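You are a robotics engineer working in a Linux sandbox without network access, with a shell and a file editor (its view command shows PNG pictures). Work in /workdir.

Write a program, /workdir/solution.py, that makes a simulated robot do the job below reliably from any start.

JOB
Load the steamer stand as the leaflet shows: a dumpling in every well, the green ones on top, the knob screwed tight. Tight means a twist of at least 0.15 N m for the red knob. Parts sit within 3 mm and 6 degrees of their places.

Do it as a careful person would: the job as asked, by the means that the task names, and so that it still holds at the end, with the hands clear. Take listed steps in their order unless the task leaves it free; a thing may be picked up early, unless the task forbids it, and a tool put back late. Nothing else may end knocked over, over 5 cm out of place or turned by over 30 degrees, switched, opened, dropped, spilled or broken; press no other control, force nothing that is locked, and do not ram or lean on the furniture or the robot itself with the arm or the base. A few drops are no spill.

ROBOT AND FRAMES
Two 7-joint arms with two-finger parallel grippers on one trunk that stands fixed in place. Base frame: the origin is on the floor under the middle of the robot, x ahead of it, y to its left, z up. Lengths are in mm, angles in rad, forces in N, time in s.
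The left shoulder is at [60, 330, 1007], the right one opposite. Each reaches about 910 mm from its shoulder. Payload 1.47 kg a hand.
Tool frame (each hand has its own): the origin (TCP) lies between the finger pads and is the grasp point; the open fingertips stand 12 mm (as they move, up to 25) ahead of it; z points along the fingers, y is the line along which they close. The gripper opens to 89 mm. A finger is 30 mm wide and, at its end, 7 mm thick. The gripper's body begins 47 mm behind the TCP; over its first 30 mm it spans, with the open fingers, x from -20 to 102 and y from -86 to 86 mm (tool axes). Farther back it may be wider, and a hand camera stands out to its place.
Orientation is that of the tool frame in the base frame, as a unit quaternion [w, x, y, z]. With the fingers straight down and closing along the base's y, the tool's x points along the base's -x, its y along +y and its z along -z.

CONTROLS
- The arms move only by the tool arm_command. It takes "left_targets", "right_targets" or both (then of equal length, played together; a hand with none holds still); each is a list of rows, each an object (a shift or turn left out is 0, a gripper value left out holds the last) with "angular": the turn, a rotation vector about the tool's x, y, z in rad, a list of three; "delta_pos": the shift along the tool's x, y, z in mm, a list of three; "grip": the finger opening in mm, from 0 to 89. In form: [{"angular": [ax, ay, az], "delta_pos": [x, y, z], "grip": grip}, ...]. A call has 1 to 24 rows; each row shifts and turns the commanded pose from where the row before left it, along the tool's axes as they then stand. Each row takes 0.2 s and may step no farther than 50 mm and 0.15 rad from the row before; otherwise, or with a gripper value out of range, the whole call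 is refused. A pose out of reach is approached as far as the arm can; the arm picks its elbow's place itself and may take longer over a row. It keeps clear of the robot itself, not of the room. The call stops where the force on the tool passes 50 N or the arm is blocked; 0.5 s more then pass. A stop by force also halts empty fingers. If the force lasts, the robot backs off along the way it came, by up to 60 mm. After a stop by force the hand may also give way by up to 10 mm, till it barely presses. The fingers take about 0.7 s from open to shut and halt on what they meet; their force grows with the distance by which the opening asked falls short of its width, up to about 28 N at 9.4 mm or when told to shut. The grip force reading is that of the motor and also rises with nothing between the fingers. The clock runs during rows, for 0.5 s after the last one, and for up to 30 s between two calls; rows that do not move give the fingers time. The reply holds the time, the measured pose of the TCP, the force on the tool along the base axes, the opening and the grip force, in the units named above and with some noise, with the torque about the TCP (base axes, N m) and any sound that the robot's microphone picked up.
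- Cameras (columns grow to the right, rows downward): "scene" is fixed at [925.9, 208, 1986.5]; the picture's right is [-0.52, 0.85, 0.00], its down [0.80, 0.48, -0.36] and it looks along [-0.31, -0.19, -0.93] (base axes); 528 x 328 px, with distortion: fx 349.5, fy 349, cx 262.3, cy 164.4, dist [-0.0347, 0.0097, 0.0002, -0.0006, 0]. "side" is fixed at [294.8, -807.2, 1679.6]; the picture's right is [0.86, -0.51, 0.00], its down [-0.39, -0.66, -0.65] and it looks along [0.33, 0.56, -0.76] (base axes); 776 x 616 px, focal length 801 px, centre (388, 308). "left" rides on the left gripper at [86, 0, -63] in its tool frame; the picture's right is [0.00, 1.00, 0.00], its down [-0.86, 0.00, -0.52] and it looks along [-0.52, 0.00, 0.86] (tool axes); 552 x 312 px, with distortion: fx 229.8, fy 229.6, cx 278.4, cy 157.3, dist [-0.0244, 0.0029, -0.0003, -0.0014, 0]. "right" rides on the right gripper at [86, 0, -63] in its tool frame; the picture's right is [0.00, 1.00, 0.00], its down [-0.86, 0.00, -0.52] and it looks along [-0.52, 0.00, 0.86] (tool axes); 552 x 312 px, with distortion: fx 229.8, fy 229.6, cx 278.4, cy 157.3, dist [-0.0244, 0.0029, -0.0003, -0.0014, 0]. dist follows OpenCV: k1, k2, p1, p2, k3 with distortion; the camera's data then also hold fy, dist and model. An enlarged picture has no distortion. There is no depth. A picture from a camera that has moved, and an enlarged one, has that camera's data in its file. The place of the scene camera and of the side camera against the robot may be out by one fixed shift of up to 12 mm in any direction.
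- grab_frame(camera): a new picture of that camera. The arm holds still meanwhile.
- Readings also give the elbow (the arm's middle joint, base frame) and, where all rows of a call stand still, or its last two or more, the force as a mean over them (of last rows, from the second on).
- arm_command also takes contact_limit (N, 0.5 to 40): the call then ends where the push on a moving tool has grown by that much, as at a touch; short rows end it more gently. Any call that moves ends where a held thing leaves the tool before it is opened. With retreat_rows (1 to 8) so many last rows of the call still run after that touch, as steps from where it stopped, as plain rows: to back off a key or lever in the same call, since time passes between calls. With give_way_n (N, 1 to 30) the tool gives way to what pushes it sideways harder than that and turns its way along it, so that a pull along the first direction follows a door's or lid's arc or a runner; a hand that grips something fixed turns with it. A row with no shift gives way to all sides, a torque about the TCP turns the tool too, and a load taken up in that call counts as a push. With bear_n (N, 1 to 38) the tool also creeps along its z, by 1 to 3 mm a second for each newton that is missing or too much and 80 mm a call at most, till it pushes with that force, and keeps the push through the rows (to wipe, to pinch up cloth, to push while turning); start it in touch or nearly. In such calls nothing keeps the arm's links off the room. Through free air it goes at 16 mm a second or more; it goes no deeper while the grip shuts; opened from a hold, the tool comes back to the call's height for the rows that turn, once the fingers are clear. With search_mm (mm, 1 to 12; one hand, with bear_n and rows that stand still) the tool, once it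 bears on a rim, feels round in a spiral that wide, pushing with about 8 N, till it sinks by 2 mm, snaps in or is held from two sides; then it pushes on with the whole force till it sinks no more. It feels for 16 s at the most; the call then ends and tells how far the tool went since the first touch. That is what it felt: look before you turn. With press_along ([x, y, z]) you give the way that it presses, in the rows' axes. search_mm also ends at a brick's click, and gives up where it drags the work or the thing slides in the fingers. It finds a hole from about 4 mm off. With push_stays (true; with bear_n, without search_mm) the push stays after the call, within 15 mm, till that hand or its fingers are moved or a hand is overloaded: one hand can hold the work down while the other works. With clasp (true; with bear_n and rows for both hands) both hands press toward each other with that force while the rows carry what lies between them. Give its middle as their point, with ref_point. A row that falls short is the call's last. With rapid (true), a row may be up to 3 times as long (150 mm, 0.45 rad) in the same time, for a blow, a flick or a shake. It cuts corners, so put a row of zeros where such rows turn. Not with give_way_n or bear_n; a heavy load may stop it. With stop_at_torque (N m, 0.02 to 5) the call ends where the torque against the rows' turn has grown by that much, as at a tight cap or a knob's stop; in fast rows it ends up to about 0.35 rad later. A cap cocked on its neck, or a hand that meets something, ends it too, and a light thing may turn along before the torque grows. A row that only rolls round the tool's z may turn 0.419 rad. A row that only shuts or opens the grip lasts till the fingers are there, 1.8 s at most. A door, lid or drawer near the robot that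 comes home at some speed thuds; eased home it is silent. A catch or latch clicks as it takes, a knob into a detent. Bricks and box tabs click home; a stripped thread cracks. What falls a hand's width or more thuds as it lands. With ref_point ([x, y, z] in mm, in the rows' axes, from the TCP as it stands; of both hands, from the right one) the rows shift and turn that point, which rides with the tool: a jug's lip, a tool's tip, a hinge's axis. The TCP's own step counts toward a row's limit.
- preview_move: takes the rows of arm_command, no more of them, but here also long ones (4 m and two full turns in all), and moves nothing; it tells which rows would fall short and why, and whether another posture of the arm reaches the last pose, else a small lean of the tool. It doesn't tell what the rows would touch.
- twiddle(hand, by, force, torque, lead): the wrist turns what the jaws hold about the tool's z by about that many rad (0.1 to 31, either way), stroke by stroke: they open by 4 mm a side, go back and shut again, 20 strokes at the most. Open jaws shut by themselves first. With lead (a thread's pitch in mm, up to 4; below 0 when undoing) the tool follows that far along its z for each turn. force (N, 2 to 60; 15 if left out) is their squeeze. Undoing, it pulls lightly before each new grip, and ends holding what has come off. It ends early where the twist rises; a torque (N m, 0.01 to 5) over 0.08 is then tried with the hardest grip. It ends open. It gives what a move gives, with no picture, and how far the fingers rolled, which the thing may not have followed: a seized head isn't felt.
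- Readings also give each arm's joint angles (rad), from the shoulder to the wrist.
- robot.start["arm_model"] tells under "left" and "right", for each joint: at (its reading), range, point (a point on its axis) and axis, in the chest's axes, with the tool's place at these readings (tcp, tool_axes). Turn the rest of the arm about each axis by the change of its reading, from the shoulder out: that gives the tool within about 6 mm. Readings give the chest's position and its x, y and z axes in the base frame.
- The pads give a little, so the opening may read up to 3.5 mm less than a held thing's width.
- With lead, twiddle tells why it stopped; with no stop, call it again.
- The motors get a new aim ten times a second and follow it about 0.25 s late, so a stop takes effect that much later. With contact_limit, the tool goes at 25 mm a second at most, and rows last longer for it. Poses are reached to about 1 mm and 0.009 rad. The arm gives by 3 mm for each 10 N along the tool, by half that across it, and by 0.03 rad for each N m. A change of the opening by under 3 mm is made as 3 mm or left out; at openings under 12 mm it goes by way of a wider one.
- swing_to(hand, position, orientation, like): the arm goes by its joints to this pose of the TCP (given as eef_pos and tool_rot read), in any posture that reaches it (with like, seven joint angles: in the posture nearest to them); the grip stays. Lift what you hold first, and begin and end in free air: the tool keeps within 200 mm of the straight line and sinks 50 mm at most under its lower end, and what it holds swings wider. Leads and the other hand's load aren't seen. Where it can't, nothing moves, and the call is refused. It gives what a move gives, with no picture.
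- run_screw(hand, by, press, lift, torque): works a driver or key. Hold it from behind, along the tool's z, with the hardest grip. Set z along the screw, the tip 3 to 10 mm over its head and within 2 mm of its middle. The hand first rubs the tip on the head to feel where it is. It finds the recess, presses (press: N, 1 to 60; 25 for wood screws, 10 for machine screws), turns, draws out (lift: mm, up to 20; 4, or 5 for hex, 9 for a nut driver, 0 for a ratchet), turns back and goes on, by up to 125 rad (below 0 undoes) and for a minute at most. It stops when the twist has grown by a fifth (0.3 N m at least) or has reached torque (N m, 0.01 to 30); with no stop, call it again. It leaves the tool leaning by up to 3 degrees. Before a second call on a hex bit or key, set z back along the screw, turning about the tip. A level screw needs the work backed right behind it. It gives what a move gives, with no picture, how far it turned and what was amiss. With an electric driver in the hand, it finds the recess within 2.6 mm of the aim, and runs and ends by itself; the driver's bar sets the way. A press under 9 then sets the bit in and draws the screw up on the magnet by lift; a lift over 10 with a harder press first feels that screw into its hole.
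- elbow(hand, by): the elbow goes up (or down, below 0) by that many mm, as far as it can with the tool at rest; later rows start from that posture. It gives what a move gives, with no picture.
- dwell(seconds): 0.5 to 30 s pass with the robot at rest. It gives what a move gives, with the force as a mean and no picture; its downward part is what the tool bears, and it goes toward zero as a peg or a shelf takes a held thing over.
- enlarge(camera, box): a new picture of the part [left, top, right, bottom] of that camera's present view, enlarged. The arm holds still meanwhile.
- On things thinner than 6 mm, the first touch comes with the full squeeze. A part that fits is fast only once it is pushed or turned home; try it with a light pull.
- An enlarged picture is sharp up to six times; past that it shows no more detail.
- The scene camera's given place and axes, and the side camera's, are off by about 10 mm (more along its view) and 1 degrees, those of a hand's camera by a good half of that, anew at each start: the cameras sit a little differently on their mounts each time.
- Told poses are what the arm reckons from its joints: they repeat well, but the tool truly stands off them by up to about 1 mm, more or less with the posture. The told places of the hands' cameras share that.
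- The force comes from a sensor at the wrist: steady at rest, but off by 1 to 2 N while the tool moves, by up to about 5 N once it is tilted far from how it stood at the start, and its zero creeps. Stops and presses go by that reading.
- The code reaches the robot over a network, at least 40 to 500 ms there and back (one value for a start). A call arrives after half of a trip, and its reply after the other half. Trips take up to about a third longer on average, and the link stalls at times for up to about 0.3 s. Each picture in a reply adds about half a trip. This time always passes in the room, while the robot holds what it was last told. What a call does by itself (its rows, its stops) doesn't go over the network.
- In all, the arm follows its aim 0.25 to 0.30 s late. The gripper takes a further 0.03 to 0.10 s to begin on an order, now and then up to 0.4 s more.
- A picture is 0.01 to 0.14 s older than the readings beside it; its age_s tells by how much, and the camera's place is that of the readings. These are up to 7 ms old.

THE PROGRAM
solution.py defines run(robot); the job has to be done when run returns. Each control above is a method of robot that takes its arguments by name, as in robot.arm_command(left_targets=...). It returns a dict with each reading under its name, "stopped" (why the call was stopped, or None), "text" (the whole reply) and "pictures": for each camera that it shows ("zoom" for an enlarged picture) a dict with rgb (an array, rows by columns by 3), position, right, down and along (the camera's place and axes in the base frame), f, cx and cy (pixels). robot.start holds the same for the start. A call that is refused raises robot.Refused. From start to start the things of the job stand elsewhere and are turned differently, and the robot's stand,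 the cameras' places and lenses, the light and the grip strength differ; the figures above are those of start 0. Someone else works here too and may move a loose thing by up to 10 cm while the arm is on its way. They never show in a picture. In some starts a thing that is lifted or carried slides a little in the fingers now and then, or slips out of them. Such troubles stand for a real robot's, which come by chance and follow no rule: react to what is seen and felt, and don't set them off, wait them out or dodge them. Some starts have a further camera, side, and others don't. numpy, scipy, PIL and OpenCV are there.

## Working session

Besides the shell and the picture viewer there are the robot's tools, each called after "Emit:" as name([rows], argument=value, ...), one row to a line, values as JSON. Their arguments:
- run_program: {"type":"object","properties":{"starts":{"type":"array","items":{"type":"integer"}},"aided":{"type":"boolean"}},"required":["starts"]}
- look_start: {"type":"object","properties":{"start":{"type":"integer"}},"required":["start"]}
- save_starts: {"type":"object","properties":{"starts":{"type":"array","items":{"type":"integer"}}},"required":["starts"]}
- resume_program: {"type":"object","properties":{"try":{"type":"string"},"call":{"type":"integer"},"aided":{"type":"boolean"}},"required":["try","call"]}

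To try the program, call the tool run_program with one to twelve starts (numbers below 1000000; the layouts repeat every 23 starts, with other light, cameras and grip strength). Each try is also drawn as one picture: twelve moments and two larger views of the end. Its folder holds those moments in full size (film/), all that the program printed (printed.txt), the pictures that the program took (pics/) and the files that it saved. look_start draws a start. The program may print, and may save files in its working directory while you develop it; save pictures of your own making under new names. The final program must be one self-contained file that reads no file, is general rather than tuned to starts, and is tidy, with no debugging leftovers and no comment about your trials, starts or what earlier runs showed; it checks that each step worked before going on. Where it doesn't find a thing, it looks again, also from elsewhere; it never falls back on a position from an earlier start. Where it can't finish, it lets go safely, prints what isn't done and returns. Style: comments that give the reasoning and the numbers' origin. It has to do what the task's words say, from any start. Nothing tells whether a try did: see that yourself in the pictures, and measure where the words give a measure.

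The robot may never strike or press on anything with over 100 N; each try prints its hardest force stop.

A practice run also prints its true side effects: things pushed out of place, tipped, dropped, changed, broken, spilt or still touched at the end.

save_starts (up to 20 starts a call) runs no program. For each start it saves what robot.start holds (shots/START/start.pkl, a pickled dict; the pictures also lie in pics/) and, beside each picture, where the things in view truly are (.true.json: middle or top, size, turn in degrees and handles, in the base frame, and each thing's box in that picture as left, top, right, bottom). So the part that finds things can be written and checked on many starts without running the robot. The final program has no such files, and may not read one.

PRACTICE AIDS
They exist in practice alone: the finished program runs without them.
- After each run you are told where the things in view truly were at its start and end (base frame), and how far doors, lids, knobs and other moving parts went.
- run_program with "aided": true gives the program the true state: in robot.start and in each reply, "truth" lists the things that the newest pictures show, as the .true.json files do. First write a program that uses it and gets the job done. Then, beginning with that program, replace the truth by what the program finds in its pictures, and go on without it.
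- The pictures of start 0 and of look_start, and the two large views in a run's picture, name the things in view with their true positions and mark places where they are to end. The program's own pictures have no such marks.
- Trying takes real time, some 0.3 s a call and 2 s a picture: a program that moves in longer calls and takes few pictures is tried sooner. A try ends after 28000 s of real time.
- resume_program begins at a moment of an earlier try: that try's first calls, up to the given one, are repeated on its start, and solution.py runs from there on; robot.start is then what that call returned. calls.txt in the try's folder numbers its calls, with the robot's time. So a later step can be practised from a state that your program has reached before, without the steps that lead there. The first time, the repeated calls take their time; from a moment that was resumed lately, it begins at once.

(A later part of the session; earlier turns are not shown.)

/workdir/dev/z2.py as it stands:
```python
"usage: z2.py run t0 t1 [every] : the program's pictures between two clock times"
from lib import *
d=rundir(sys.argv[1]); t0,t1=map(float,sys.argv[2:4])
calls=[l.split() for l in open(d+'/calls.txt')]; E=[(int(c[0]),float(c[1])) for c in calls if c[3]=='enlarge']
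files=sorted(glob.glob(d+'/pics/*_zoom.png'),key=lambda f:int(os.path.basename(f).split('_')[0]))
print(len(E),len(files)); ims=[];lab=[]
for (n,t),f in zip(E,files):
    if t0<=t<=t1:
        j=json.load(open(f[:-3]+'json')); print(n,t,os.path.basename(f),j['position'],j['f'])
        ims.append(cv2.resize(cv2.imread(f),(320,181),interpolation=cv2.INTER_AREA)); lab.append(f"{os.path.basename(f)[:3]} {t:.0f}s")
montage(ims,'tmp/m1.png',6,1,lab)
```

View /workdir/runs/047_start203/film.png

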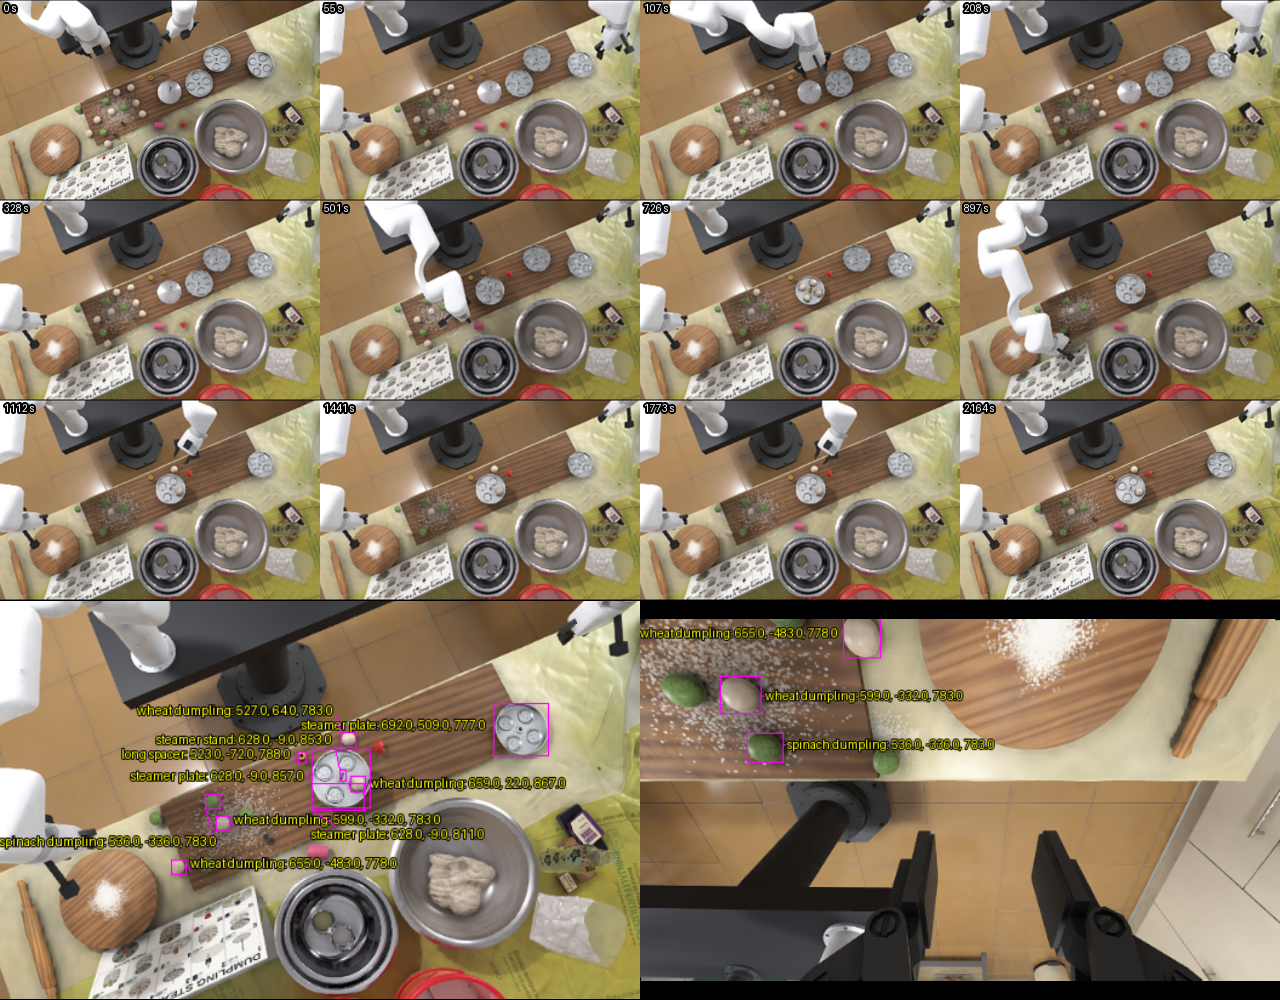

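```bash
cd /workdir && awk '$2>880 && $2<1330' runs/047_start203/calls.txt | awk '{printf "%s:%s:%s  ", $1,$2,substr($4,1,3)} END {print ""}'; sed -n 290,425p src/g_job.py | grep -v '#DBG'
```

```text
496:883.9:arm  497:885.4:arm  498:885.7:enl  499:887.4:arm  500:888.7:arm  501:892.1:arm  502:893.4:arm  503:894.7:dwe  504:896.8:arm  505:898.2:arm  506:903.2:arm  507:905.1:arm  508:905.4:enl  509:907.1:arm  510:908.4:arm  511:909.6:arm  512:912.3:arm  513:913.6:arm  514:915.3:arm  515:920.1:arm  516:921.2:elb  517:922.7:arm  518:926.8:arm  519:931.1:arm  520:932.6:elb  521:934.7:arm  522:935.0:enl  523:941.0:arm  524:943.6:arm  525:945.3:elb  526:946.8:arm  527:947.0:enl  528:949.1:arm  529:950.2:arm  530:954.9:arm  531:956.2:elb  532:957.7:arm  533:958.0:enl  534:959.7:arm  535:961.0:arm  536:962.3:arm  537:965.8:arm  538:967.1:arm  539:968.4:dwe  540:970.5:arm  541:971.5:arm  542:972.7:elb  543:974.2:arm  544:974.5:enl  545:976.1:arm  546:977.4:arm  547:978.7:arm  548:981.1:arm  549:982.4:arm  550:984.1:arm  551:990.9:arm  552:992.0:elb  553:993.5:arm  554:993.8:enl  555:999.8:arm  556:1002.5:arm  557:1003.9:elb  558:1005.4:arm  559:1005.7:enl  560:1007.8:arm  561:1008.9:arm  562:1013.5:arm  563:1014.9:elb  564:1016.4:arm  565:1016.7:enl  566:1018.4:arm  567:1019.7:arm  568:1020.9:arm  569:1024.4:arm  570:1025.7:arm  571:1027.0:dwe  572:1029.0:arm  573:1030.2:elb  574:1031.7:arm  575:1032.0:enl  576:1033.6:arm  577:1036.1:arm  578:1037.3:arm  579:1039.0:arm  580:1042.8:arm  581:1045.9:arm  582:1047.3:elb  583:1049.0:arm  584:1049.2:enl  585:1055.2:arm  586:1057.5:arm  587:1058.7:elb  588:1060.2:arm  589:1060.5:enl  590:1062.5:arm  591:1063.5:arm  592:1068.4:arm  593:1069.6:elb  594:1071.1:arm  595:1071.4:enl  596:1073.1:arm  597:1074.4:arm  598:1077.8:arm  599:1079.1:arm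  600:1080.4:dwe  601:1082.5:arm  602:1083.7:elb  603:1085.1:arm  604:1085.4:enl  605:1087.1:arm  606:1089.6:arm  607:1090.8:arm  608:1092.5:arm  609:1098.7:arm  610:1100.2:elb  611:1101.7:arm  612:1102.0:enl  613:1108.0:arm  614:1110.7:arm  615:1111.9:elb  616:1113.4:arm  617:1113.7:enl  618:1115.7:arm  619:1116.8:arm  620:1121.4:arm  621:1122.6:elb  622:1124.1:arm  623:1124.4:enl  624:1126.1:arm  625:1127.3:arm  626:1128.7:arm  627:1132.1:arm  628:1133.4:arm  629:1134.7:dwe  630:1136.8:arm  631:1137.9:arm  632:1139.0:elb  633:1140.5:arm  634:1140.8:enl  635:1142.5:arm  636:1144.9:arm  637:1146.2:arm  638:1148.0:arm  639:1154.8:arm  640:1156.2:elb  641:1157.6:arm  642:1157.9:enl  643:1164.1:arm  644:1166.7:arm  645:1167.9:elb  646:1169.4:arm  647:1169.7:enl  648:1171.8:arm  649:1172.8:arm  650:1177.7:arm  651:1179.1:elb  652:1180.5:arm  653:1180.9:enl  654:1182.6:arm  655:1186.0:arm  656:1188.0:arm  657:1189.3:dwe  658:1191.4:arm  659:1192.6:elb  660:1194.1:arm  661:1194.4:enl  662:1196.0:arm  663:1197.3:arm  664:1198.5:arm  665:1201.0:arm  666:1202.3:arm  667:1204.0:arm  668:1209.8:arm  669:1211.3:elb  670:1212.8:arm  671:1213.1:enl  672:1219.2:arm  673:1221.8:arm  674:1223.0:elb  675:1224.5:arm  676:1224.8:enl  677:1227.1:arm  678:1228.4:arm  679:1233.0:arm  680:1234.2:elb  681:1235.7:arm  682:1236.0:enl  683:1237.7:arm  684:1239.0:arm  685:1242.4:arm  686:1243.7:arm  687:1245.0:dwe  688:1247.1:arm  689:1248.2:arm  690:1249.3:elb  691:1250.8:arm  692:1251.2:enl  693:1252.8:arm  694:1255.3:arm  695:1256.6:arm  696:1258.2:arm  697:1265.0:arm  698:1266.2:elb  699:1267.7:arm  700:1268.0:enl  701:1274.0:arm  702:1276.7:arm  703:1278.2:arm  704:1278.5:enl  705:1280.5:arm  706:1281.6:arm  707:1285.9:arm  708:1287.4:arm  709:1287.7:enl  710:1289.4:arm  711:1290.6:arm  712:1291.9:arm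  713:1295.3:arm  714:1296.7:arm  715:1297.9:dwe  716:1299.2:dwe  717:1301.3:arm  718:1302.4:arm  719:1303.9:arm  720:1304.3:enl  721:1306.0:arm  722:1307.3:arm  723:1309.8:arm  724:1311.4:arm  725:1313.1:arm  726:1319.8:arm  727:1321.3:arm  728:1321.6:enl  729:1327.6:arm  
    def spare_goals(self, thing, anyhow):
        """Free places on the board, where a part is set down to be taken again in a better way."""
        kind = thing.kind
        points = Table.GRID[::6, ::6].reshape(-1, 2)
        points = points[self.table.inset(points) > kind.radius + 18]
        others = [t for t in (self.stand, self.home or self.stand, *self.loose) if t is not thing]
        free = np.min([apart(points, t.centre[:2]) - t.kind.radius - kind.radius - 12 * (t.kind is FOOT)
                       for t in others], 0)
        far = np.max([apart(points, arm.shoulder[:2]) for arm in self.arms], 0)
        costs = np.where(free > 12, np.maximum(60 - free, 0) / 20 + np.maximum(far - 630, 0) / 25, np.inf)
        if tilt_of(thing.axis) > 50:       # it may roll by 40 mm, and must not get to the table's edge
            costs += np.maximum(self.table.before(points) + 85, 0) / 12
        places = []
        while len(places) < 4 and costs.min() < np.inf:
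            i = costs.argmin()
            places.append((np.r_[points[i], BOARD_Z], costs[i]))
            costs[apart(points, points[i]) < 45] = np.inf
        # A dumpling rights itself from up to 45 degrees, and has another rest at 71.
        tilts = {0: 0, 28: 0.8} if kind in DUMPLINGS else {0: 0}
        if tilt_of(thing.axis) > 110:      # too far to be turned upright in one move
            tilts |= {71: 2.5, 85: 3.5} if kind in DUMPLINGS else {90: 3}
        if anyhow:                         # as it lies, only out of its corner
            tilts.setdefault(round(tilt_of(thing.axis)), 4)
        frames = []
        for tilt, cost in tilts.items():
            for frame in (turn(UP, TURNS)[:, None] @ turn((0, 1, 0), sorted({tilt, -tilt}))).reshape(-1, 3, 3):
                lift = -Thing(kind, np.zeros(3), frame).bottom()
                frames += [(frame, lift + drop, cost + drop / 3) for drop in ((0, 4) if kind in DUMPLINGS else (0,))]
        return Goals(places, frames, LOW, False)

    def best_plan(self, thing, goals, least, room=None):
        room = room or self.room(thing)
        plans = [plan_move(arm, thing, room, goals, least, self.rng) for arm in self.arms]
        return max(filter(None, plans), key=lambda plan: plan.mark - 0.5 * plan.arm.parked, default=None)

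    def stock(self, kind):
        """As many loose parts of a kind as are still wanted, the surest first."""
        return sorted((t for t in self.loose if t.kind is kind), key=lambda t: -t.match - t.sure)[:self.wanted(kind)]

    def choose(self, kind):
        """A plan for the next part, or None.  Straight to the stand if there is room, else by way of the board."""
        things = self.stock(kind)
        if not things:
            raise Lost(f"no {kind.name} is to be seen")
        # The nearest first, which makes room round the stand.
        things.sort(key=lambda t: (t.misses, not t.sure, apart(t.centre, self.stand.centre)))
        for least in CLEARANCES:
            for final in True, False:
                for i, thing in enumerate(things):
                    ready = [t for t in things if t.sure and tilt_of(t.axis) < 10]
                    if not final and any(t.moves > 1 for t in ready) and least > CLEARANCES[-1]:
                        break        # one stands in the open already, so it is the goal that is tight
                    if not thing.sure:
                        if ready and final:
                            continue
                        thing = things[i] = self.inspect(thing)
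                    # Only a dumpling that has been seen to stand goes into a well.
                    if final and kind in DUMPLINGS and tilt_of(thing.axis) > 10:
                        continue
                    goals = self.final_goals(kind) if final else self.spare_goals(thing, least <= 2 and not thing.moves)
                    if plan := self.best_plan(thing, goals, least):
                        return plan
        return None

    def fetch(self, thing):
        """A plan to bring a part to a free place on the board, or None."""
        thing = thing if thing.sure else self.inspect(thing)
        plans = (self.best_plan(thing, self.spare_goals(thing, least <= 2), least) for least in CLEARANCES)
        return next(filter(None, plans), None)

    def clear_tier(self):
        """A plan to take off what has fallen on the top plate, or None if nothing has."""
        strays = self.strays()
        plan = next(filter(None, map(self.fetch, strays)), None)
        if strays and not plan:
            raise Trouble(f"a {strays[0].kind.name} has fallen on the plate, where it can't be reached")
        return plan

    def forestall(self):
        """A plan to fetch a part that the loaded stand would put out of reach, or None if there is no such part."""
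        plates = [standing(PLATE, self.stand.centre, z) for z in np.arange(BOARD_Z + 31, ROD_TOP - PLATE.height, 23)]
        tower = Room(self.table, [self.stand, *plates])
        for thing in (t for kind in SMALL for t in self.stock(kind)):
            if not thing.moves and thing.misses < 2 and apart(thing.centre, self.stand.centre + [150, 0, 0]) < 230:
                thing = thing if thing.sure or self.table.inset(thing.centre) > 0 else self.inspect(thing)
                if not self.best_plan(thing, self.spare_goals(thing, True), 2, tower) and (plan := self.fetch(thing)):
                    return plan
        return None

    def next_plan(self, kind):
        """What to pick up next; None if the stand has to be carried aside or back first."""
        if self.home:
            things = [t for other in SMALL for t in self.stock(other) if other is kind and not t.moves
                      or apart(t.centre, self.home.centre) < PLATE.radius + other.radius]
            return next(filter(None, map(self.fetch, things)), None)
        # With the first plate on, the stand is still low and there is room on the board.
        return self.clear_tier() or len(self.load) == 2 and self.forestall() or self.choose(kind)

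    # ---- carrying the stand aside, for a part that has rolled against it ----
    def rod_grasp(self, shift):
        """The arm and its pose to carry the stand this far by the rod's tip, or None."""
        p = np.r_[self.stand.centre[:2], ROD_TOP + fingertip(ROD_GRIP.width) - ROD_GRIP.bites[0]]
        room, Rs, ways = self.room(), attitude(TURNS), np.tile(-UP, (len(TURNS), 1))
        marks = np.array([sum(room.rate(arm, np.tile(q, (len(Rs), 1)), Rs, ROD_GRIP.opening, ways, 20, 1)
                              for q in (p, p + shift)) for arm in self.arms])
        i, j = np.unravel_index(marks.argmax(), marks.shape)
        return (self.arms[i], p, Rs[j]) if marks[i, j] > -np.inf else None

    def carry_stand(self, place):
        grasp = self.rod_grasp((place - self.stand.centre) * [1, 1, 0])
        if not grasp:
            raise Lost("the stand's rod can't be reached")
        arm, p, R = grasp
        arm.jaws = ROD_GRIP
        self.make_way(arm)
        self.view_rod(arm, R)
        p[:2] = self.stand.centre[:2]
        self.travel(arm, p + 20 * UP, R, ROD_GRIP.opening)
        arm.settle()
        self.stale = True
        try:
            free = arm.force[2]
            if arm.creep(p):
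                arm.settle()
                arm.grip(ROD_GRIP.closed)
            if abs(arm.gap - ROD_GRIP.width) > 3:
                raise Lost("the fingers missed the rod")
            # Dragged by its tip it would fall over, so it is lifted just off the board, or till the hand bears
            # 11 N: a full stand weighs about as much as the 14 N payload.
            lift = 2
            while lift < 9 and free - arm.force[2] < 11:
                lift += 1
                arm.line(p + lift * UP, rest=3)
            end = np.r_[place[:2], p[2]]
            for q in np.linspace(p, end, math.ceil(apart(p, end) / 15) + 1):
                arm.line(q + lift * UP, step=5, rest=3)
```

```bash
cd /workdir && sed -n '512,$p' src/g_job.py | grep -v '#DBG'
```

```text
    @staticmethod
    def view_held(arm):
        held = arm.see_held()
        # Against flour a dumpling may not stand out; where it lands is checked in any case.
        if held is None and not (arm.held.kind in DUMPLINGS and arm.grips()):
            raise Trouble(f"the {arm.held.kind.name} is not in the fingers as it should be")
        arm.held = held or arm.held

    @staticmethod
    def aim(arm, goal, R):
        """The tool pose near orientation R that puts the held part at the goal."""
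        held = arm.held
        pivot = np.cross(R @ held.axis, goal.axis)
        if held.kind not in DUMPLINGS or np.linalg.norm(pivot) > 0.2:       # a dumpling settles by itself
            R = Rotation.from_rotvec(pivot).as_matrix() @ R
        if held.kind is PLATE:     # its goal's frame is that of the grasp, between two wells
            R = turn(UP, wrap(bearing(goal.frame[:, 0]) + 45 - bearing(R @ held.frame[:, 0]), 90)) @ R
        return goal.centre - R @ held.centre, R

    def lower(self, arm, goal, R, rise=LOW):
        """From above the goal, set the held part down, let go and draw back."""
        p, R = self.aim(arm, goal, R)
        arm.way_out = np.r_[p[:2], arm.p[2]]
        if self.room().clearance(arm, p[None], R[None], hand_boxes(arm.jaws.opening))[0] < -1:
            raise Trouble(f"no room for the fingers to set the {goal.kind.name} down")
        arm.follow([arm.way_out, p + 16 * UP], [R, R], step=20, rest=1)
        arm.settle()
        if not arm.creep(p + 0.7 * UP, step=2) and arm.at[2] > p[2] + 7:
            raise Trouble(f"something is in the way of the {goal.kind.name}")
        arm.grip(arm.jaws.opening)
        arm.held, arm.way_out = None, p + rise * UP
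        self.withdraw(arm)

    def set_aside(self, plan):
        arm, goal = plan.arm, plan.goal
        self.travel(arm, self.aim(arm, goal, plan.R)[0] + LOW * UP, plan.R)
        self.view_held(arm)
        self.lower(arm, goal, plan.R)
        # It settles as it likes, so it is looked at again.  A plate's goal has the frame of the grasp.
        self.loose.append(Thing(goal.kind, goal.centre, goal.frame @ turn(UP, 45), match=1.0,
                                sure=goal.kind is PLATE, moves=plan.thing.moves + 1))

    def fill_well(self, plan):
        arm, goal = plan.arm, plan.goal
        p = self.aim(arm, goal, plan.R)[0]
        self.travel(arm, self.room().gate(arm, p + LOW * UP, plan.R, arm.boxes(arm.gap)), plan.R)
        for height in LOW, BACK:
            arm.line(p + height * UP, step=25, rest=2)
            view = self.snap(arm, self.tier.centre, PLATE.radius)
            plate = fit_vents([view], self.tier, (4, 4, 0.3, 0.3, 3), 8)
            if plate.match >= 4:
                break
        else:        # the rod may hide the last free well
            plate = fit_outline([view], self.tier, (4, 4, 0.3, 0.3), (6, 4, 2), 1.2)
        self.view_held(arm)
        well = min(plate.place(WELLS), key=lambda well: apart(well, goal.centre))
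        if plate.match < 0.35:
            raise Lost("the well is not where it was")
        self.lower(arm, replace(goal, centre=np.r_[well[:2], goal.centre[2]]), plan.R, BACK)
        goal = standing(goal.kind, well, well[2])
        view = self.snap(arm, goal.centre, 32)
        fit = fit_part(view, goal, 4)
        if fit.match < 0.5 or apart(fit.centre, goal.centre) > 2.8:
            self.loose.append(replace(goal, match=1.0))
            raise Trouble(f"the {goal.kind.name} may not sit in the middle of its well")
        self.load.append(replace(fit, frame=np.eye(3)))

    def view_rod(self, arm, R):
        """Find the rod's tip with the hand in its working orientation, so that the arm's errors cancel."""
        tip = np.r_[self.stand.centre[:2], ROD_TOP]
        rim = self.tier or self.stand
        # 18 degrees off the tool's axis, the camera sees past the fingers and what they hold.
        p = tip - R @ [37, 0, 88]
        back = unit(R[:, 0] * [1, 1, 0])      # a hand that leans far has to draw back to see the foot too
        while arm.camera.sight(rim.centre, p, R)[1][1] < 15:
            p = p + 10 * back
        self.travel(arm, arm.tucked(p, R, 10), R)
        view = self.snap(arm, rim.centre, rim.kind.radius + 15)
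        # A wide search finds a stand that has been pushed along, but may be drawn to its shadow.
        fit = max((fit_outline([view], rim, (10, 10, 0.3, 0.3), reaches, 1.2) for reaches in [(12, 8, 4, 2), (4, 2)]),
                  key=lambda fit: fit.match)
        if fit.match < 0.25:
            raise Lost("the stand is not where it was")
        guess = standing(ROD, fit.centre, ROD_TOP - ROD.height)
        p = np.r_[fit.centre[:2], ROD_TOP] - R @ [37, 0, 88]
        if arm.held and arm.held.kind is PLATE and arm.slack(p, R) < 10:       # drawn in, it would hide the tip
            p = p - 40 * R[:, 0]
        if np.linalg.norm(arm.p - (p := arm.tucked(p, R, 10))) > 8:
            self.travel(arm, p, R)
        view = arm.camera.shoot_at(guess.centre, 22)
        # Short searches from many places: a long one would be drawn to a spacer's stronger edge.
        fit = max((fit_outline([view], guess.carried(shift, np.eye(3)), (2, 2, 0.2, 0.2), (1.2, 0.8), 0.4)
                   for shift in (np.zeros(3), *ring(1.5, 6), *ring(3, 12))), key=lambda fit: fit.match)
        self.shift_stand((fit if fit.match > 0.6 else guess).centre)

    def thread(self, plan):
        """Put the held part over the rod's tip and lead it down."""
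        arm, kind = plan.arm, plan.goal.kind
        self.view_rod(arm, plan.R)
        self.view_held(arm)
        goal = replace(plan.goal, centre=np.r_[self.stand.centre[:2], plan.goal.centre[2]])
        p, R = self.aim(arm, goal, plan.R)
        touch = p + UP * (ROD_TOP - goal.bottom())          # the tool's place where the part meets the tip
        above = touch + UP * (10 if kind is KNOB else 15)
        try:
            self.travel(arm, above, R)
            arm.way_out = above
            miss = self.enter(arm, touch)
            arm.way_out = above + miss
            if kind is KNOB:
                self.shift_stand(arm.held.carried(arm.at, arm.at_R).centre)
            elif arm.creep(p + miss + 8 * UP, step=5, limit=6):
                arm.creep(p + miss + UP, step=2)
        except Slipped:       # right over the rod, it may well have slid on by itself
            if apart(arm.at, touch) > 6:
                raise
            arm.way_out = above
        arm.grip(arm.jaws.opening)
        arm.held = None
        if kind is KNOB:
            self.screw(arm)
        else:
            arm.line(arm.p + UP * min(BACK, arm.way_out[2] - arm.p[2]), step=20, rest=2)
        self.load.append(self.seat(kind))
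        self.check_seat(arm)

    def enter(self, arm, touch):
        """Feel for the rod's tip.  Returns how far aside it was."""
        miss = push = np.zeros(3)
        # The tip's chamfer pushes the bore towards the rod.  Where that doesn't tell, the search goes in rings.
        for tries, spot in enumerate([miss, *ring(1.5, 6), *ring(3, 9)]):
            miss = miss + 0.8 * unit(push) if tries % 4 and np.linalg.norm(push) > 0.8 else spot
            arm.line(touch + miss + 5 * UP, step=10, rest=2)
            arm.settle()
            free = arm.force
            entered = arm.creep(touch + miss - 11 * UP, step=1.3, limit=4.5)
            push = (arm.force - free) * [1, 1, 0]
            if arm.held.kind is KNOB:
                entered = arm.at[2] < touch[2] - THREAD_START + 2
            elif entered and arm.held.kind is PLATE:      # a plate gives way in the fingers rather than be felt
                held = arm.held
                self.view_held(arm)
                entered, arm.held = held.centre[2] - arm.held.centre[2] < 4, held
            if entered:
                return miss
            arm.line(touch + miss + 5 * UP, step=10)
        raise Trouble(f"the {arm.held.kind.name} does not go over the rod")

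    def check_seat(self, arm):
        """See that the last part is down on the one before: as the hand leaves it, else from round about."""
        seat = self.load[-1]
        views = [arm.camera.shoot_at(seat.centre, seat.kind.radius + 18)]
        self.withdraw(arm)
        for play in 0.7, 6:       # mm; if it isn't found at once, the stand may have been pushed along
            views = list(islice(self.look_round(seat, (45, 25, 60)), 2)) if play > 1 else views
            if seat.kind is PLATE:
                fit = fit_vents(views, seat, (play + 1, play + 1, 5, 3, 10))
            else:
                fit = fit_outline(views, seat, (play, play, 5, 0.3), (6 + play, 6, 4, 2, 1.2)[play < 1:])
            found = fit.match >= (8 if seat.kind is PLATE else 0.5)
            # 3 mm are allowed, and 1 for the measurement.  Its image in the steel below may make it seem low.
            if found and -8 < fit.centre[2] - seat.centre[2] < 4:
                if play > 1:
                    self.shift_stand(fit.centre)
                if seat.kind is PLATE:
                    self.load[-1] = standing(PLATE, fit.centre, seat.bottom(), bearing(fit.frame[:, 0]))
                return
        self.load.pop()
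        if found or seat.kind is KNOB:       # a knob that has come tight is on the rod, whatever the pictures say
            raise Failure(f"the {seat.kind.name} is on the rod, but is not seen down in its place")
        raise Lost(f"the {seat.kind.name} is not on the rod")

    def screw(self, arm):
        """Turn the knob, which sits on the rod's tip, till the wrist feels the twist that is asked for."""
        # Unless the wrist turns about the rod itself, the stand walks.  So the hand stands upright and takes
        # the knob anew, as far up the fingers as its reach calls for.
        seat, grip = self.seat(KNOB), GRIPS[KNOB]
        R = swing(-arm.R[:, 2]).T @ arm.R
        homes = seat.centre + np.outer(grip.top - KNOB.height / 2 + fingertip(grip.width) - np.array([12, 18, 24]), UP)
        starts = homes + UP * (ROD_TOP - THREAD_START - seat.bottom())
        best = np.minimum(arm.slack(starts, R), 8).argmax()
        arm.way_out = arm.tucked(starts[best] + 20 * UP, R, 1)
        arm.line(starts[best], R, step=5, rest=1)
        arm.settle()
        for _ in range(6):       # it takes six turns, and a call makes two or three
            before = arm.at
            reply = arm.read(self.robot.twiddle(hand=arm.name, by=25, force=15, torque=TWIST, lead=1.25))
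            arm.p, arm.R = arm.at, arm.at_R
            drift = (arm.at - before) * [1, 1, 0]       # the hand follows the stand if that slides
            arm.way_out = arm.way_out + drift
            self.shift_stand(self.stand.centre + drift)
            if "rose to the torque asked for" in str(reply["stopped"]):
                return
            if arm.gap < KNOB.radius:
                raise Lost("the knob came off the rod")
            if arm.creep(np.r_[arm.p[:2], homes[best, 2] + 3]):        # the open hand keeps up with the sinking knob
                arm.settle()
        raise Failure("the knob turns and turns without coming tight")

    def attempt(self, kind):
        """One move towards the leaflet's next step: it may only bring the part to a better place."""
        arm = next((arm for arm in self.arms if arm.held), None)
        if arm:
            self.make_way(arm)
            plan = (redirect(self.plan, self.room(), self.final_goals(kind)) if self.plan.final else None) or redirect(
                self.plan, self.room(), self.spare_goals(self.plan.thing, True))
            if plan is None:
                raise Trouble(f"there is no place for the {arm.held.kind.name}")
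        elif self.adopt(kind):
            return
        elif plan := self.next_plan(kind):
            self.pick(plan)
        else:
            return self.put_stand_back() if self.home else self.make_room(kind)
        if not plan.final:
            self.set_aside(plan)
        elif kind in DUMPLINGS:
            self.fill_well(plan)
        else:
            self.thread(plan)

    def recover(self):
        """Draw the hands back from whatever went wrong, and look again if things may have moved."""
        for arm in self.arms:
            self.let_go(arm)
            if arm.held and not arm.grips():
                arm.held, self.stale = None, True
        if self.stand is None:
            self.get_bearings()
        if self.stale and any(arm.held for arm in self.arms):
            self.seek_stand()
        elif self.stale:
            self.survey()
        self.stale = False

    def seek_stand(self):
        """While one hand is full, the other looks where the stand has got to."""
        arm = next(arm for arm in self.arms if arm.held is None)
        self.make_way(arm)
        self.climb(arm)
        arm.grip(89)
        views = []
        for x, y in (60, 90), (60, -90), (-60, -90), (-60, 90):
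            self.overhead(arm, max(self.table.middle[0] + x - 58, 440), self.stand.centre[1] + y)
            views.append(arm.camera.shoot(CLEAR))
        self.find_stand(views, [thing for thing in self.loose if thing.kind is PLATE])
        self.park(arm)

    def work(self):
        attempts = [0] * len(LEAFLET)
        while len(self.load) < len(LEAFLET):
            step = len(self.load)
            if attempts[step] >= ATTEMPTS:
                raise Failure(f"the {LEAFLET[step].name} could not be put on")
            try:
                self.recover()
                self.attempt(LEAFLET[step])
                attempts[step] += 1
            except (Trouble, self.robot.Refused) as trouble:
                print(f"Step {step + 1}: {trouble}.")
                self.stale |= isinstance(trouble, Lost)
                attempts[step] += getattr(trouble, "weight", 1)

    def put_down(self, arm):
        """Get rid of a part that is still in hand: on a free place, or else where it was taken from."""
        self.let_go(arm)
        if arm.held:
            self.make_way(arm)
            plan = redirect(self.plan, self.room(), self.spare_goals(self.plan.thing, True))
            goal, R = (plan.goal, plan.R) if plan else (self.plan.thing, self.plan.pick[1])
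            self.travel(arm, self.aim(arm, goal, R)[0] + LOW * UP, R)
            self.lower(arm, goal, R)

    def wind_up(self):
        """Leave the stand in its place, and the hands empty and well away from the work."""
        arms = sorted(self.arms, key=lambda arm: arm.parked) if self.stand else []
        for step, *arguments in [*product([self.put_down], arms), [self.put_stand_back], *product([self.park], arms)]:
            try:
                step(*arguments)
            except (Trouble, self.robot.Refused) as trouble:
                print(f"While clearing away: {trouble}.")


def run(robot):
    job = Job(robot)
    try:
        job.work()
        print("The stand is loaded and its knob is tight.")
    except Failure as failure:
        print(f"Not finished: {failure}.")
        print(f"Still to go on: {', '.join(kind.name for kind in LEAFLET[len(job.load):]) or 'nothing'}.")
    finally:
        job.wind_up()
```

View /workdir/tmp/m1.png

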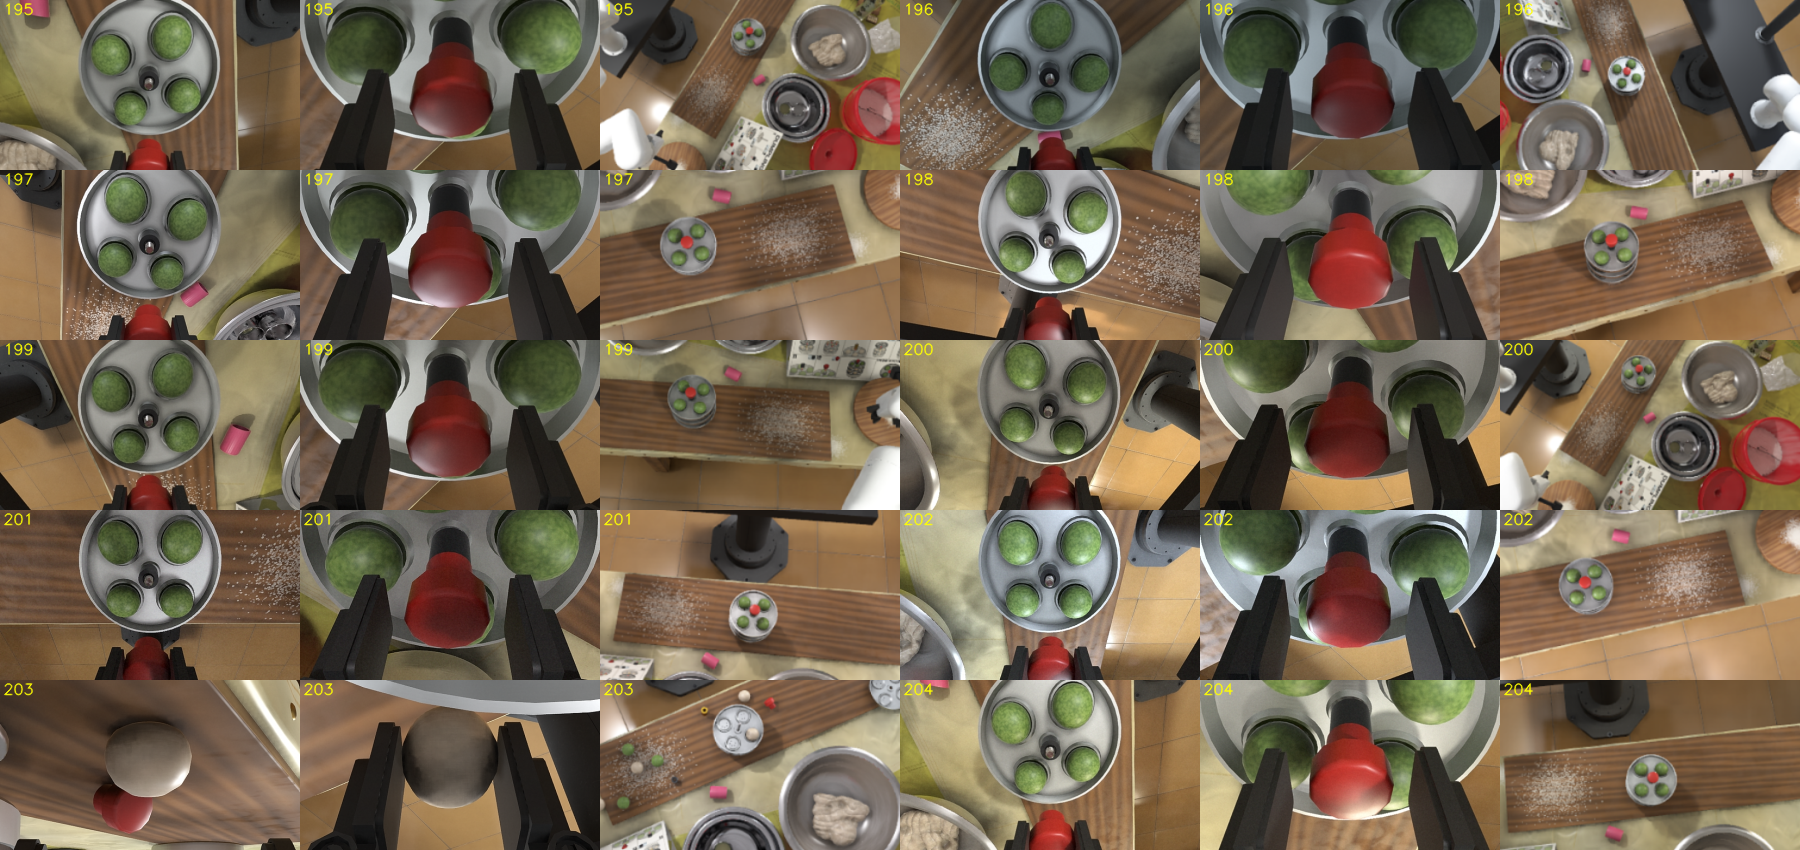

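```bash
cd /workdir && python3 dev/z2.py 047_start203 880 1330 && sed -n 95,290p src/g_job.py
```

```text
222 222
498 885.7 550_zoom.png [808.2, -391.4, 945.4] 899.5
508 905.4 561_zoom.png [545.1, 77.1, 950.4] 662.4
522 935.0 575_zoom.png [410.6, -51.6, 840.0] 734.4
527 947.0 581_zoom.png [444.6, 204.0, 839.2] 719.7
533 958.0 587_zoom.png [599.0, 22.4, 936.3] 838.4
544 974.5 598_zoom.png [599.1, 23.7, 910.4] 585.2
554 993.8 608_zoom.png [385.1, -15.6, 839.5] 727.0
559 1005.7 614_zoom.png [484.0, 222.3, 838.7] 719.7
565 1016.7 620_zoom.png [587.8, 6.2, 935.4] 828.7
575 1032.0 630_zoom.png [585.9, 4.9, 909.5] 580.5
584 1049.2 639_zoom.png [443.0, -75.5, 838.2] 719.7
589 1060.5 645_zoom.png [443.2, 205.4, 837.1] 727.0
595 1071.4 651_zoom.png [585.7, 4.6, 934.5] 819.3
604 1085.4 660_zoom.png [586.2, 6.0, 911.5] 590.0
612 1102.0 668_zoom.png [410.0, -48.8, 839.9] 727.0
617 1113.7 674_zoom.png [443.7, 206.4, 838.7] 727.0
623 1124.4 680_zoom.png [600.5, 22.2, 935.2] 828.7
634 1140.8 691_zoom.png [600.4, 22.1, 909.2] 590.0
642 1157.9 699_zoom.png [410.3, -49.0, 838.2] 719.7
647 1169.7 704_zoom.png [445.3, 206.1, 837.8] 727.0
653 1180.9 711_zoom.png [587.1, 5.2, 934.7] 828.7
661 1194.4 719_zoom.png [586.9, 4.9, 909.9] 585.2
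671 1213.1 729_zoom.png [409.6, -48.6, 838.0] 719.7
676 1224.8 734_zoom.png [445.0, 206.7, 837.8] 727.0
682 1236.0 741_zoom.png [600.0, 23.0, 934.7] 828.7
692 1251.2 751_zoom.png [601.0, 21.3, 909.3] 585.2
700 1268.0 759_zoom.png [526.5, 226.8, 837.8] 719.7
704 1278.5 763_zoom.png [369.3, 22.9, 838.7] 719.7
709 1287.7 768_zoom.png [601.6, 21.6, 934.7] 828.7
720 1304.3 780_zoom.png [599.8, 21.4, 911.3] 590.0
728 1321.6 788_zoom.png [411.1, -49.0, 838.8] 719.7
            arm.retire()
        for arm in self.arms:
            for x, y, enough in (740, 260, 0.64), (620, 260, 0.64), (700, 120, 0.55), (700, 420, 0.45):
                # Each place gives the fingers another background, and so does each new round.
                self.overhead(arm, x - self.rng.uniform(0, 20), arm.side * y)
                if arm.camera.calibrate() >= enough:
                    break
            else:
                raise Lost(f"the {arm.name} camera does not see its fingers clearly")
            self.overhead(arm, 620, arm.side * 260)
            views.append(arm.camera.shoot(WHOLE))
            measure_tint(arm.camera, views[-1:])
            self.park(arm)
        self.table.find_board(views)

    def scan(self, rows, slant=0.0):
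        """Overlapping close views, each 230 mm by 408, and wide ones of what stands behind the board.

        Rows give the camera's places from the board's middle.  Later scans are offset, to see other sides."""
        views, wide = [], []
        middle = self.table.middle + [0, 0 if self.stand is None else self.rng.uniform(-40, 40)]
        for arm in self.arms:
            self.make_way(arm)
            self.climb(arm)
            arm.grip(89)
            for x, ys in rows:
                for y in ys:       # any nearer, and the wrist would meet the trunk
                    self.overhead(arm, max(middle[0] + x, 440), middle[1] + arm.side * y, slant)
                    views.append(arm.camera.shoot(CLEAR))
                    if x > Table.HALF[0]:
                        wide.append(arm.camera.shoot(WHOLE))
            if not slant:
                measure_tint(arm.camera, [view for view in views if view.camera is arm.camera and view.C[0] > 500])
            self.park(arm)
        return views, wide

    def survey(self):
        """Find the stand, the loose parts and the furniture anew."""
        views, wide = self.scan(SCAN)
        if self.stand is None:
            self.table.find_board(views + wide)
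        plates = self.table.find_plates(views)
        self.find_stand(views, plates)
        found = plates + self.table.find_parts(views, self.tier)
        # A part that has rolled under the rim of a bowl shows only at a slant.
        if any(sum(t.kind is kind and t.match > 0.65 for t in self.sift(found)) < self.wanted(kind) for kind in SMALL):
            views += self.scan([(70, (400, 200, 0))], -8)[0]
            found = plates + self.table.find_parts(views, self.tier)
        self.loose = list(self.sift(found))
        dbg('survey', self.stand.centre, len(views), [(k.name[:5], [round(float(t.match), 2) for t in self.loose if t.kind is k]) for k in (*SMALL, PLATE)])  #DBG
        self.table.find_furniture(views + wide, [self.stand, *self.loose])

    def sift(self, found):
        """The loose ones among these parts, with what is known of them from before."""
        for thing in found:
            at_its_place = lambda things, reach: [
                t for t in things if t.kind is thing.kind and np.linalg.norm(t.centre - thing.centre) < reach]
            if known := at_its_place(self.loose, 5):
                yield known[0]
            elif not at_its_place(self.load, 12) and not self.on_rod(thing):
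                # At the outset a part well inside the board stands; one at its edge, or a new one, may have tumbled.
                sure = not self.loose + self.load and tilt_of(thing.axis) < 10 and self.table.inset(thing.centre) > 9
                yield replace(thing, sure=thing.sure or sure and thing.match > 0.7,
                              match=thing.match - 0.3 * len(at_its_place(self.phantoms, 15)))

    def find_stand(self, views, plates):
        tier = self.tier
        sought = (PLATE, tier.bottom(), [tier.centre]) if tier else (FOOT, BOARD_Z)
        for disc_fit, near in self.table.discs(views, *sought):
            if disc_fit.match > 0.3 and self.table.inset(disc_fit.centre) > 0 and all(
                    apart(disc_fit.centre, plate.centre) > 70 for plate in plates):
                self.stand = self.stand or standing(FOOT, disc_fit.centre, BOARD_Z)
                self.shift_stand(disc_fit.centre)
                if tier:
                    fits = [fit_vents(near, replace(self.tier, frame=tier.frame @ turn(UP, yaw)), (3, 3, 0.5, 0.5, 20))
                            for yaw in (0, 15, -15, 30, -30, 45)]
                    fit = max(fits, key=lambda fit: fit.match)
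                    self.shift_stand(disc_fit.centre, wrap(bearing(fit.frame[:, 0]) - bearing(tier.frame[:, 0]), 90))
                return
        raise Lost("the stand is not to be seen")

    def snap(self, arm, point, radius):
        """A close view of a point, without what the rod and the parts hide there."""
        view = arm.camera.shoot_at(point, radius)
        rod = lathe([(5.5, BOARD_Z), (5.5, ROD_TOP + 1)]) + self.stand.centre * [1, 1, 0]
        sight, distance = unit(point - view.C), np.linalg.norm(point - view.C)
        depth = (rod - view.C) @ sight
        view.cover(rod[(depth > 10) & (depth < distance - 12)])
        for thing in self.load + self.loose:
            if thing.kind is not PLATE and 40 < (thing.centre - view.C) @ sight < distance - 25:
                view.cover(thing.place(thing.kind.shell))
        LOG.append(('cover', view.n, cv2.imencode('.png', view.covered.astype(np.uint8))[1]))  #DBG
        return view

    def swap(self, old, new):
        self.loose[self.loose.index(old)] = new
        return new

    def strike_off(self, thing):
        self.loose.remove(thing)
        self.phantoms.append(thing)
        raise Lost(f"a {thing.kind.name} is not where it was")

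    def look_round(self, thing, slants):
        """Close views of a thing from ever other sides, at the first of these slants where there is room."""
        room, options = self.room(thing), []
        for arm in self.arms:
            for rank, slant in enumerate(slants):
                for distance in 170, 220, 280:
                    ps, Rs = arm.camera.pose_for(thing.centre, distance, TURNS, slant)
                    marks = room.rate(arm, ps, Rs, 60, np.tile(-UP, (len(ps), 1)), 12, 5)
                    cost = rank + distance / 100 + apart(arm.shoulder, thing.centre) / 300
                    marks += 0.3 * self.rng.random(len(ps)) - cost
                    options += [(mark - 8 * room.hidden(thing, p + R @ arm.camera.place), arm, p, R)
                                for p, R, mark in zip(ps, Rs, marks) if mark > -np.inf]
        if not options:
            raise Trouble(f"there is no room to look at the {thing.kind.name}")
        while options:
            _, arm, p, R = options.pop(np.argmax([option[0] for option in options]))
            self.make_way(arm)
            self.travel(arm, p, R, 60)
            yield self.snap(arm, thing.centre, max(thing.kind.radius + 18, 34))
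            sight = R @ CAMERA_AXES[:, 2]
            options = [(mark - 5 * (sight @ Q @ CAMERA_AXES[:, 2]) ** 2 - (other is not arm), other, q, Q)
                       for mark, other, q, Q in options]

    def on_rod(self, thing):
        """A loose part can't come nearer to the rod's axis than its own radius and the rod's."""
        return apart(thing.centre, self.stand.centre) < thing.kind.radius + ROD.radius - 1

    def on_tier(self, thing):
        tier = self.tier
        return tier is not None and apart(thing.centre, tier.centre) < PLATE.radius and thing.centre[2] > tier.centre[2]

    def inspect(self, thing):
        """Find out which way up a part lies."""
        floors = self.table.floors(thing.centre)
        if self.on_tier(thing):
            floors = [self.tier.place(WELLS[0])[2]]
        elif apart(thing.centre, self.stand.centre) < FOOT.radius:
            floors = [BOARD_Z + FOOT.height]
        if thing.kind in DUMPLINGS:      # its flat base shows only from low down
            views, fit = [], replace(thing, match=0.0)
            for view in islice(self.look_round(thing, (72, 62, 45, 25)), 4):
                views.append(view)
                fit, lead = dumpling_pose(views, thing)
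                dbg('     lead', round(lead, 2), round(tilt_of(fit.axis)), round(bearing(fit.axis)), round(fit.match, 2))  #DBG
                if lead > 0.08:
                    break
        else:
            views = list(islice(self.look_round(thing, (45, 60, 25)), 2))
            fit = best_pose(views, thing.kind, thing.centre, floors, 0.9)
        lift = min((floor - fit.bottom() for floor in floors), key=abs)      # the floors are known better than that
        fit.centre = fit.centre + UP * lift * (abs(lift) < 4)
        dbg('  inspect', thing.kind.name, fit.centre, 'tilt', round(tilt_of(fit.axis)), round(bearing(fit.axis)), 'match', round(fit.match, 2), round(coloured_share(views, fit), 2), off(fit)); LOG.append(('fit', 'inspect', [v.n for v in views], pack(fit), pack(thing), floors, true(fit)))  #DBG
        if fit.match < 0.4 or coloured_share(views, fit) < 0.25 or self.on_rod(fit):
            self.strike_off(thing)
        return self.swap(thing, replace(thing, centre=fit.centre, frame=fit.frame, sure=True))

    def strays(self):
        """The parts that lie loose on the top plate."""
        return [thing for kind in SMALL for thing in self.stock(kind) if self.on_tier(thing)]

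    def adopt(self, kind):
        """Whether a dumpling that was left or dropped on the top plate proves to sit in a well, as it should."""
        for thing in [t for t in self.strays() if t.kind is kind and kind in DUMPLINGS]:
            thing = thing if thing.sure else self.inspect(thing)
            # The collar leaves it 2 mm of play; one that rides on the collar is at least 5 mm off.
            if tilt_of(thing.axis) < 10 and min(apart(well, thing.centre) for well in self.empty_wells()) < 3.5:
                self.loose.remove(thing)
                self.load.append(thing)
                return True
        return False

    # ---- choosing ----
    def final_goals(self, kind):
        seat = self.seat(kind)
        frames = [(frame, 0, 0) for frame in turn(UP, TURNS)]
        if kind in DUMPLINGS:      # the farthest well first: it has the fewest ways to be reached
            well = max(self.empty_wells(), key=lambda well: min(apart(well, arm.shoulder) for arm in self.arms))
            # Where the hand can't get past the rod, the dumpling may lean towards the robot and drop the last bit.
            poses = [(np.eye(3), 0, 0), (np.eye(3), 4, 1.5)] + [
                (turn(heading(pivot), 10), drop, 1 + drop / 4) for pivot in (225, 270, 315) for drop in (3, 7)]
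            frames = [(lean @ frame, drop, cost)
                      for lean, drop, cost in poses for frame in turn(UP, np.arange(0, 360, 10))]
            return Goals([(well + UP * kind.height / 2, 0)], frames, BACK, True)
        if kind is KNOB:
            frames += [(turn(heading(270), 2) @ frame, 0, 2) for frame in turn(UP, TURNS)]      # 8 mm more reach
            return Goals([(standing(kind, seat.centre, ROD_TOP - 10).centre, 0)], frames, 20, True)
        if kind is PLATE:
            frames = [(seat.frame @ turn(UP, yaw), 0, 0) for yaw in range(45, 360, 90)]
        drops = (0,) if kind is PLATE else (2, 8, 14, 20)      # a spacer may slide the last bit by itself
        places = [(seat.centre + UP * drop, drop / 10) for drop in drops]
        return Goals(places, frames, ROD_TOP + 15 - seat.bottom(), True)

    def spare_goals(self, thing, anyhow):
```

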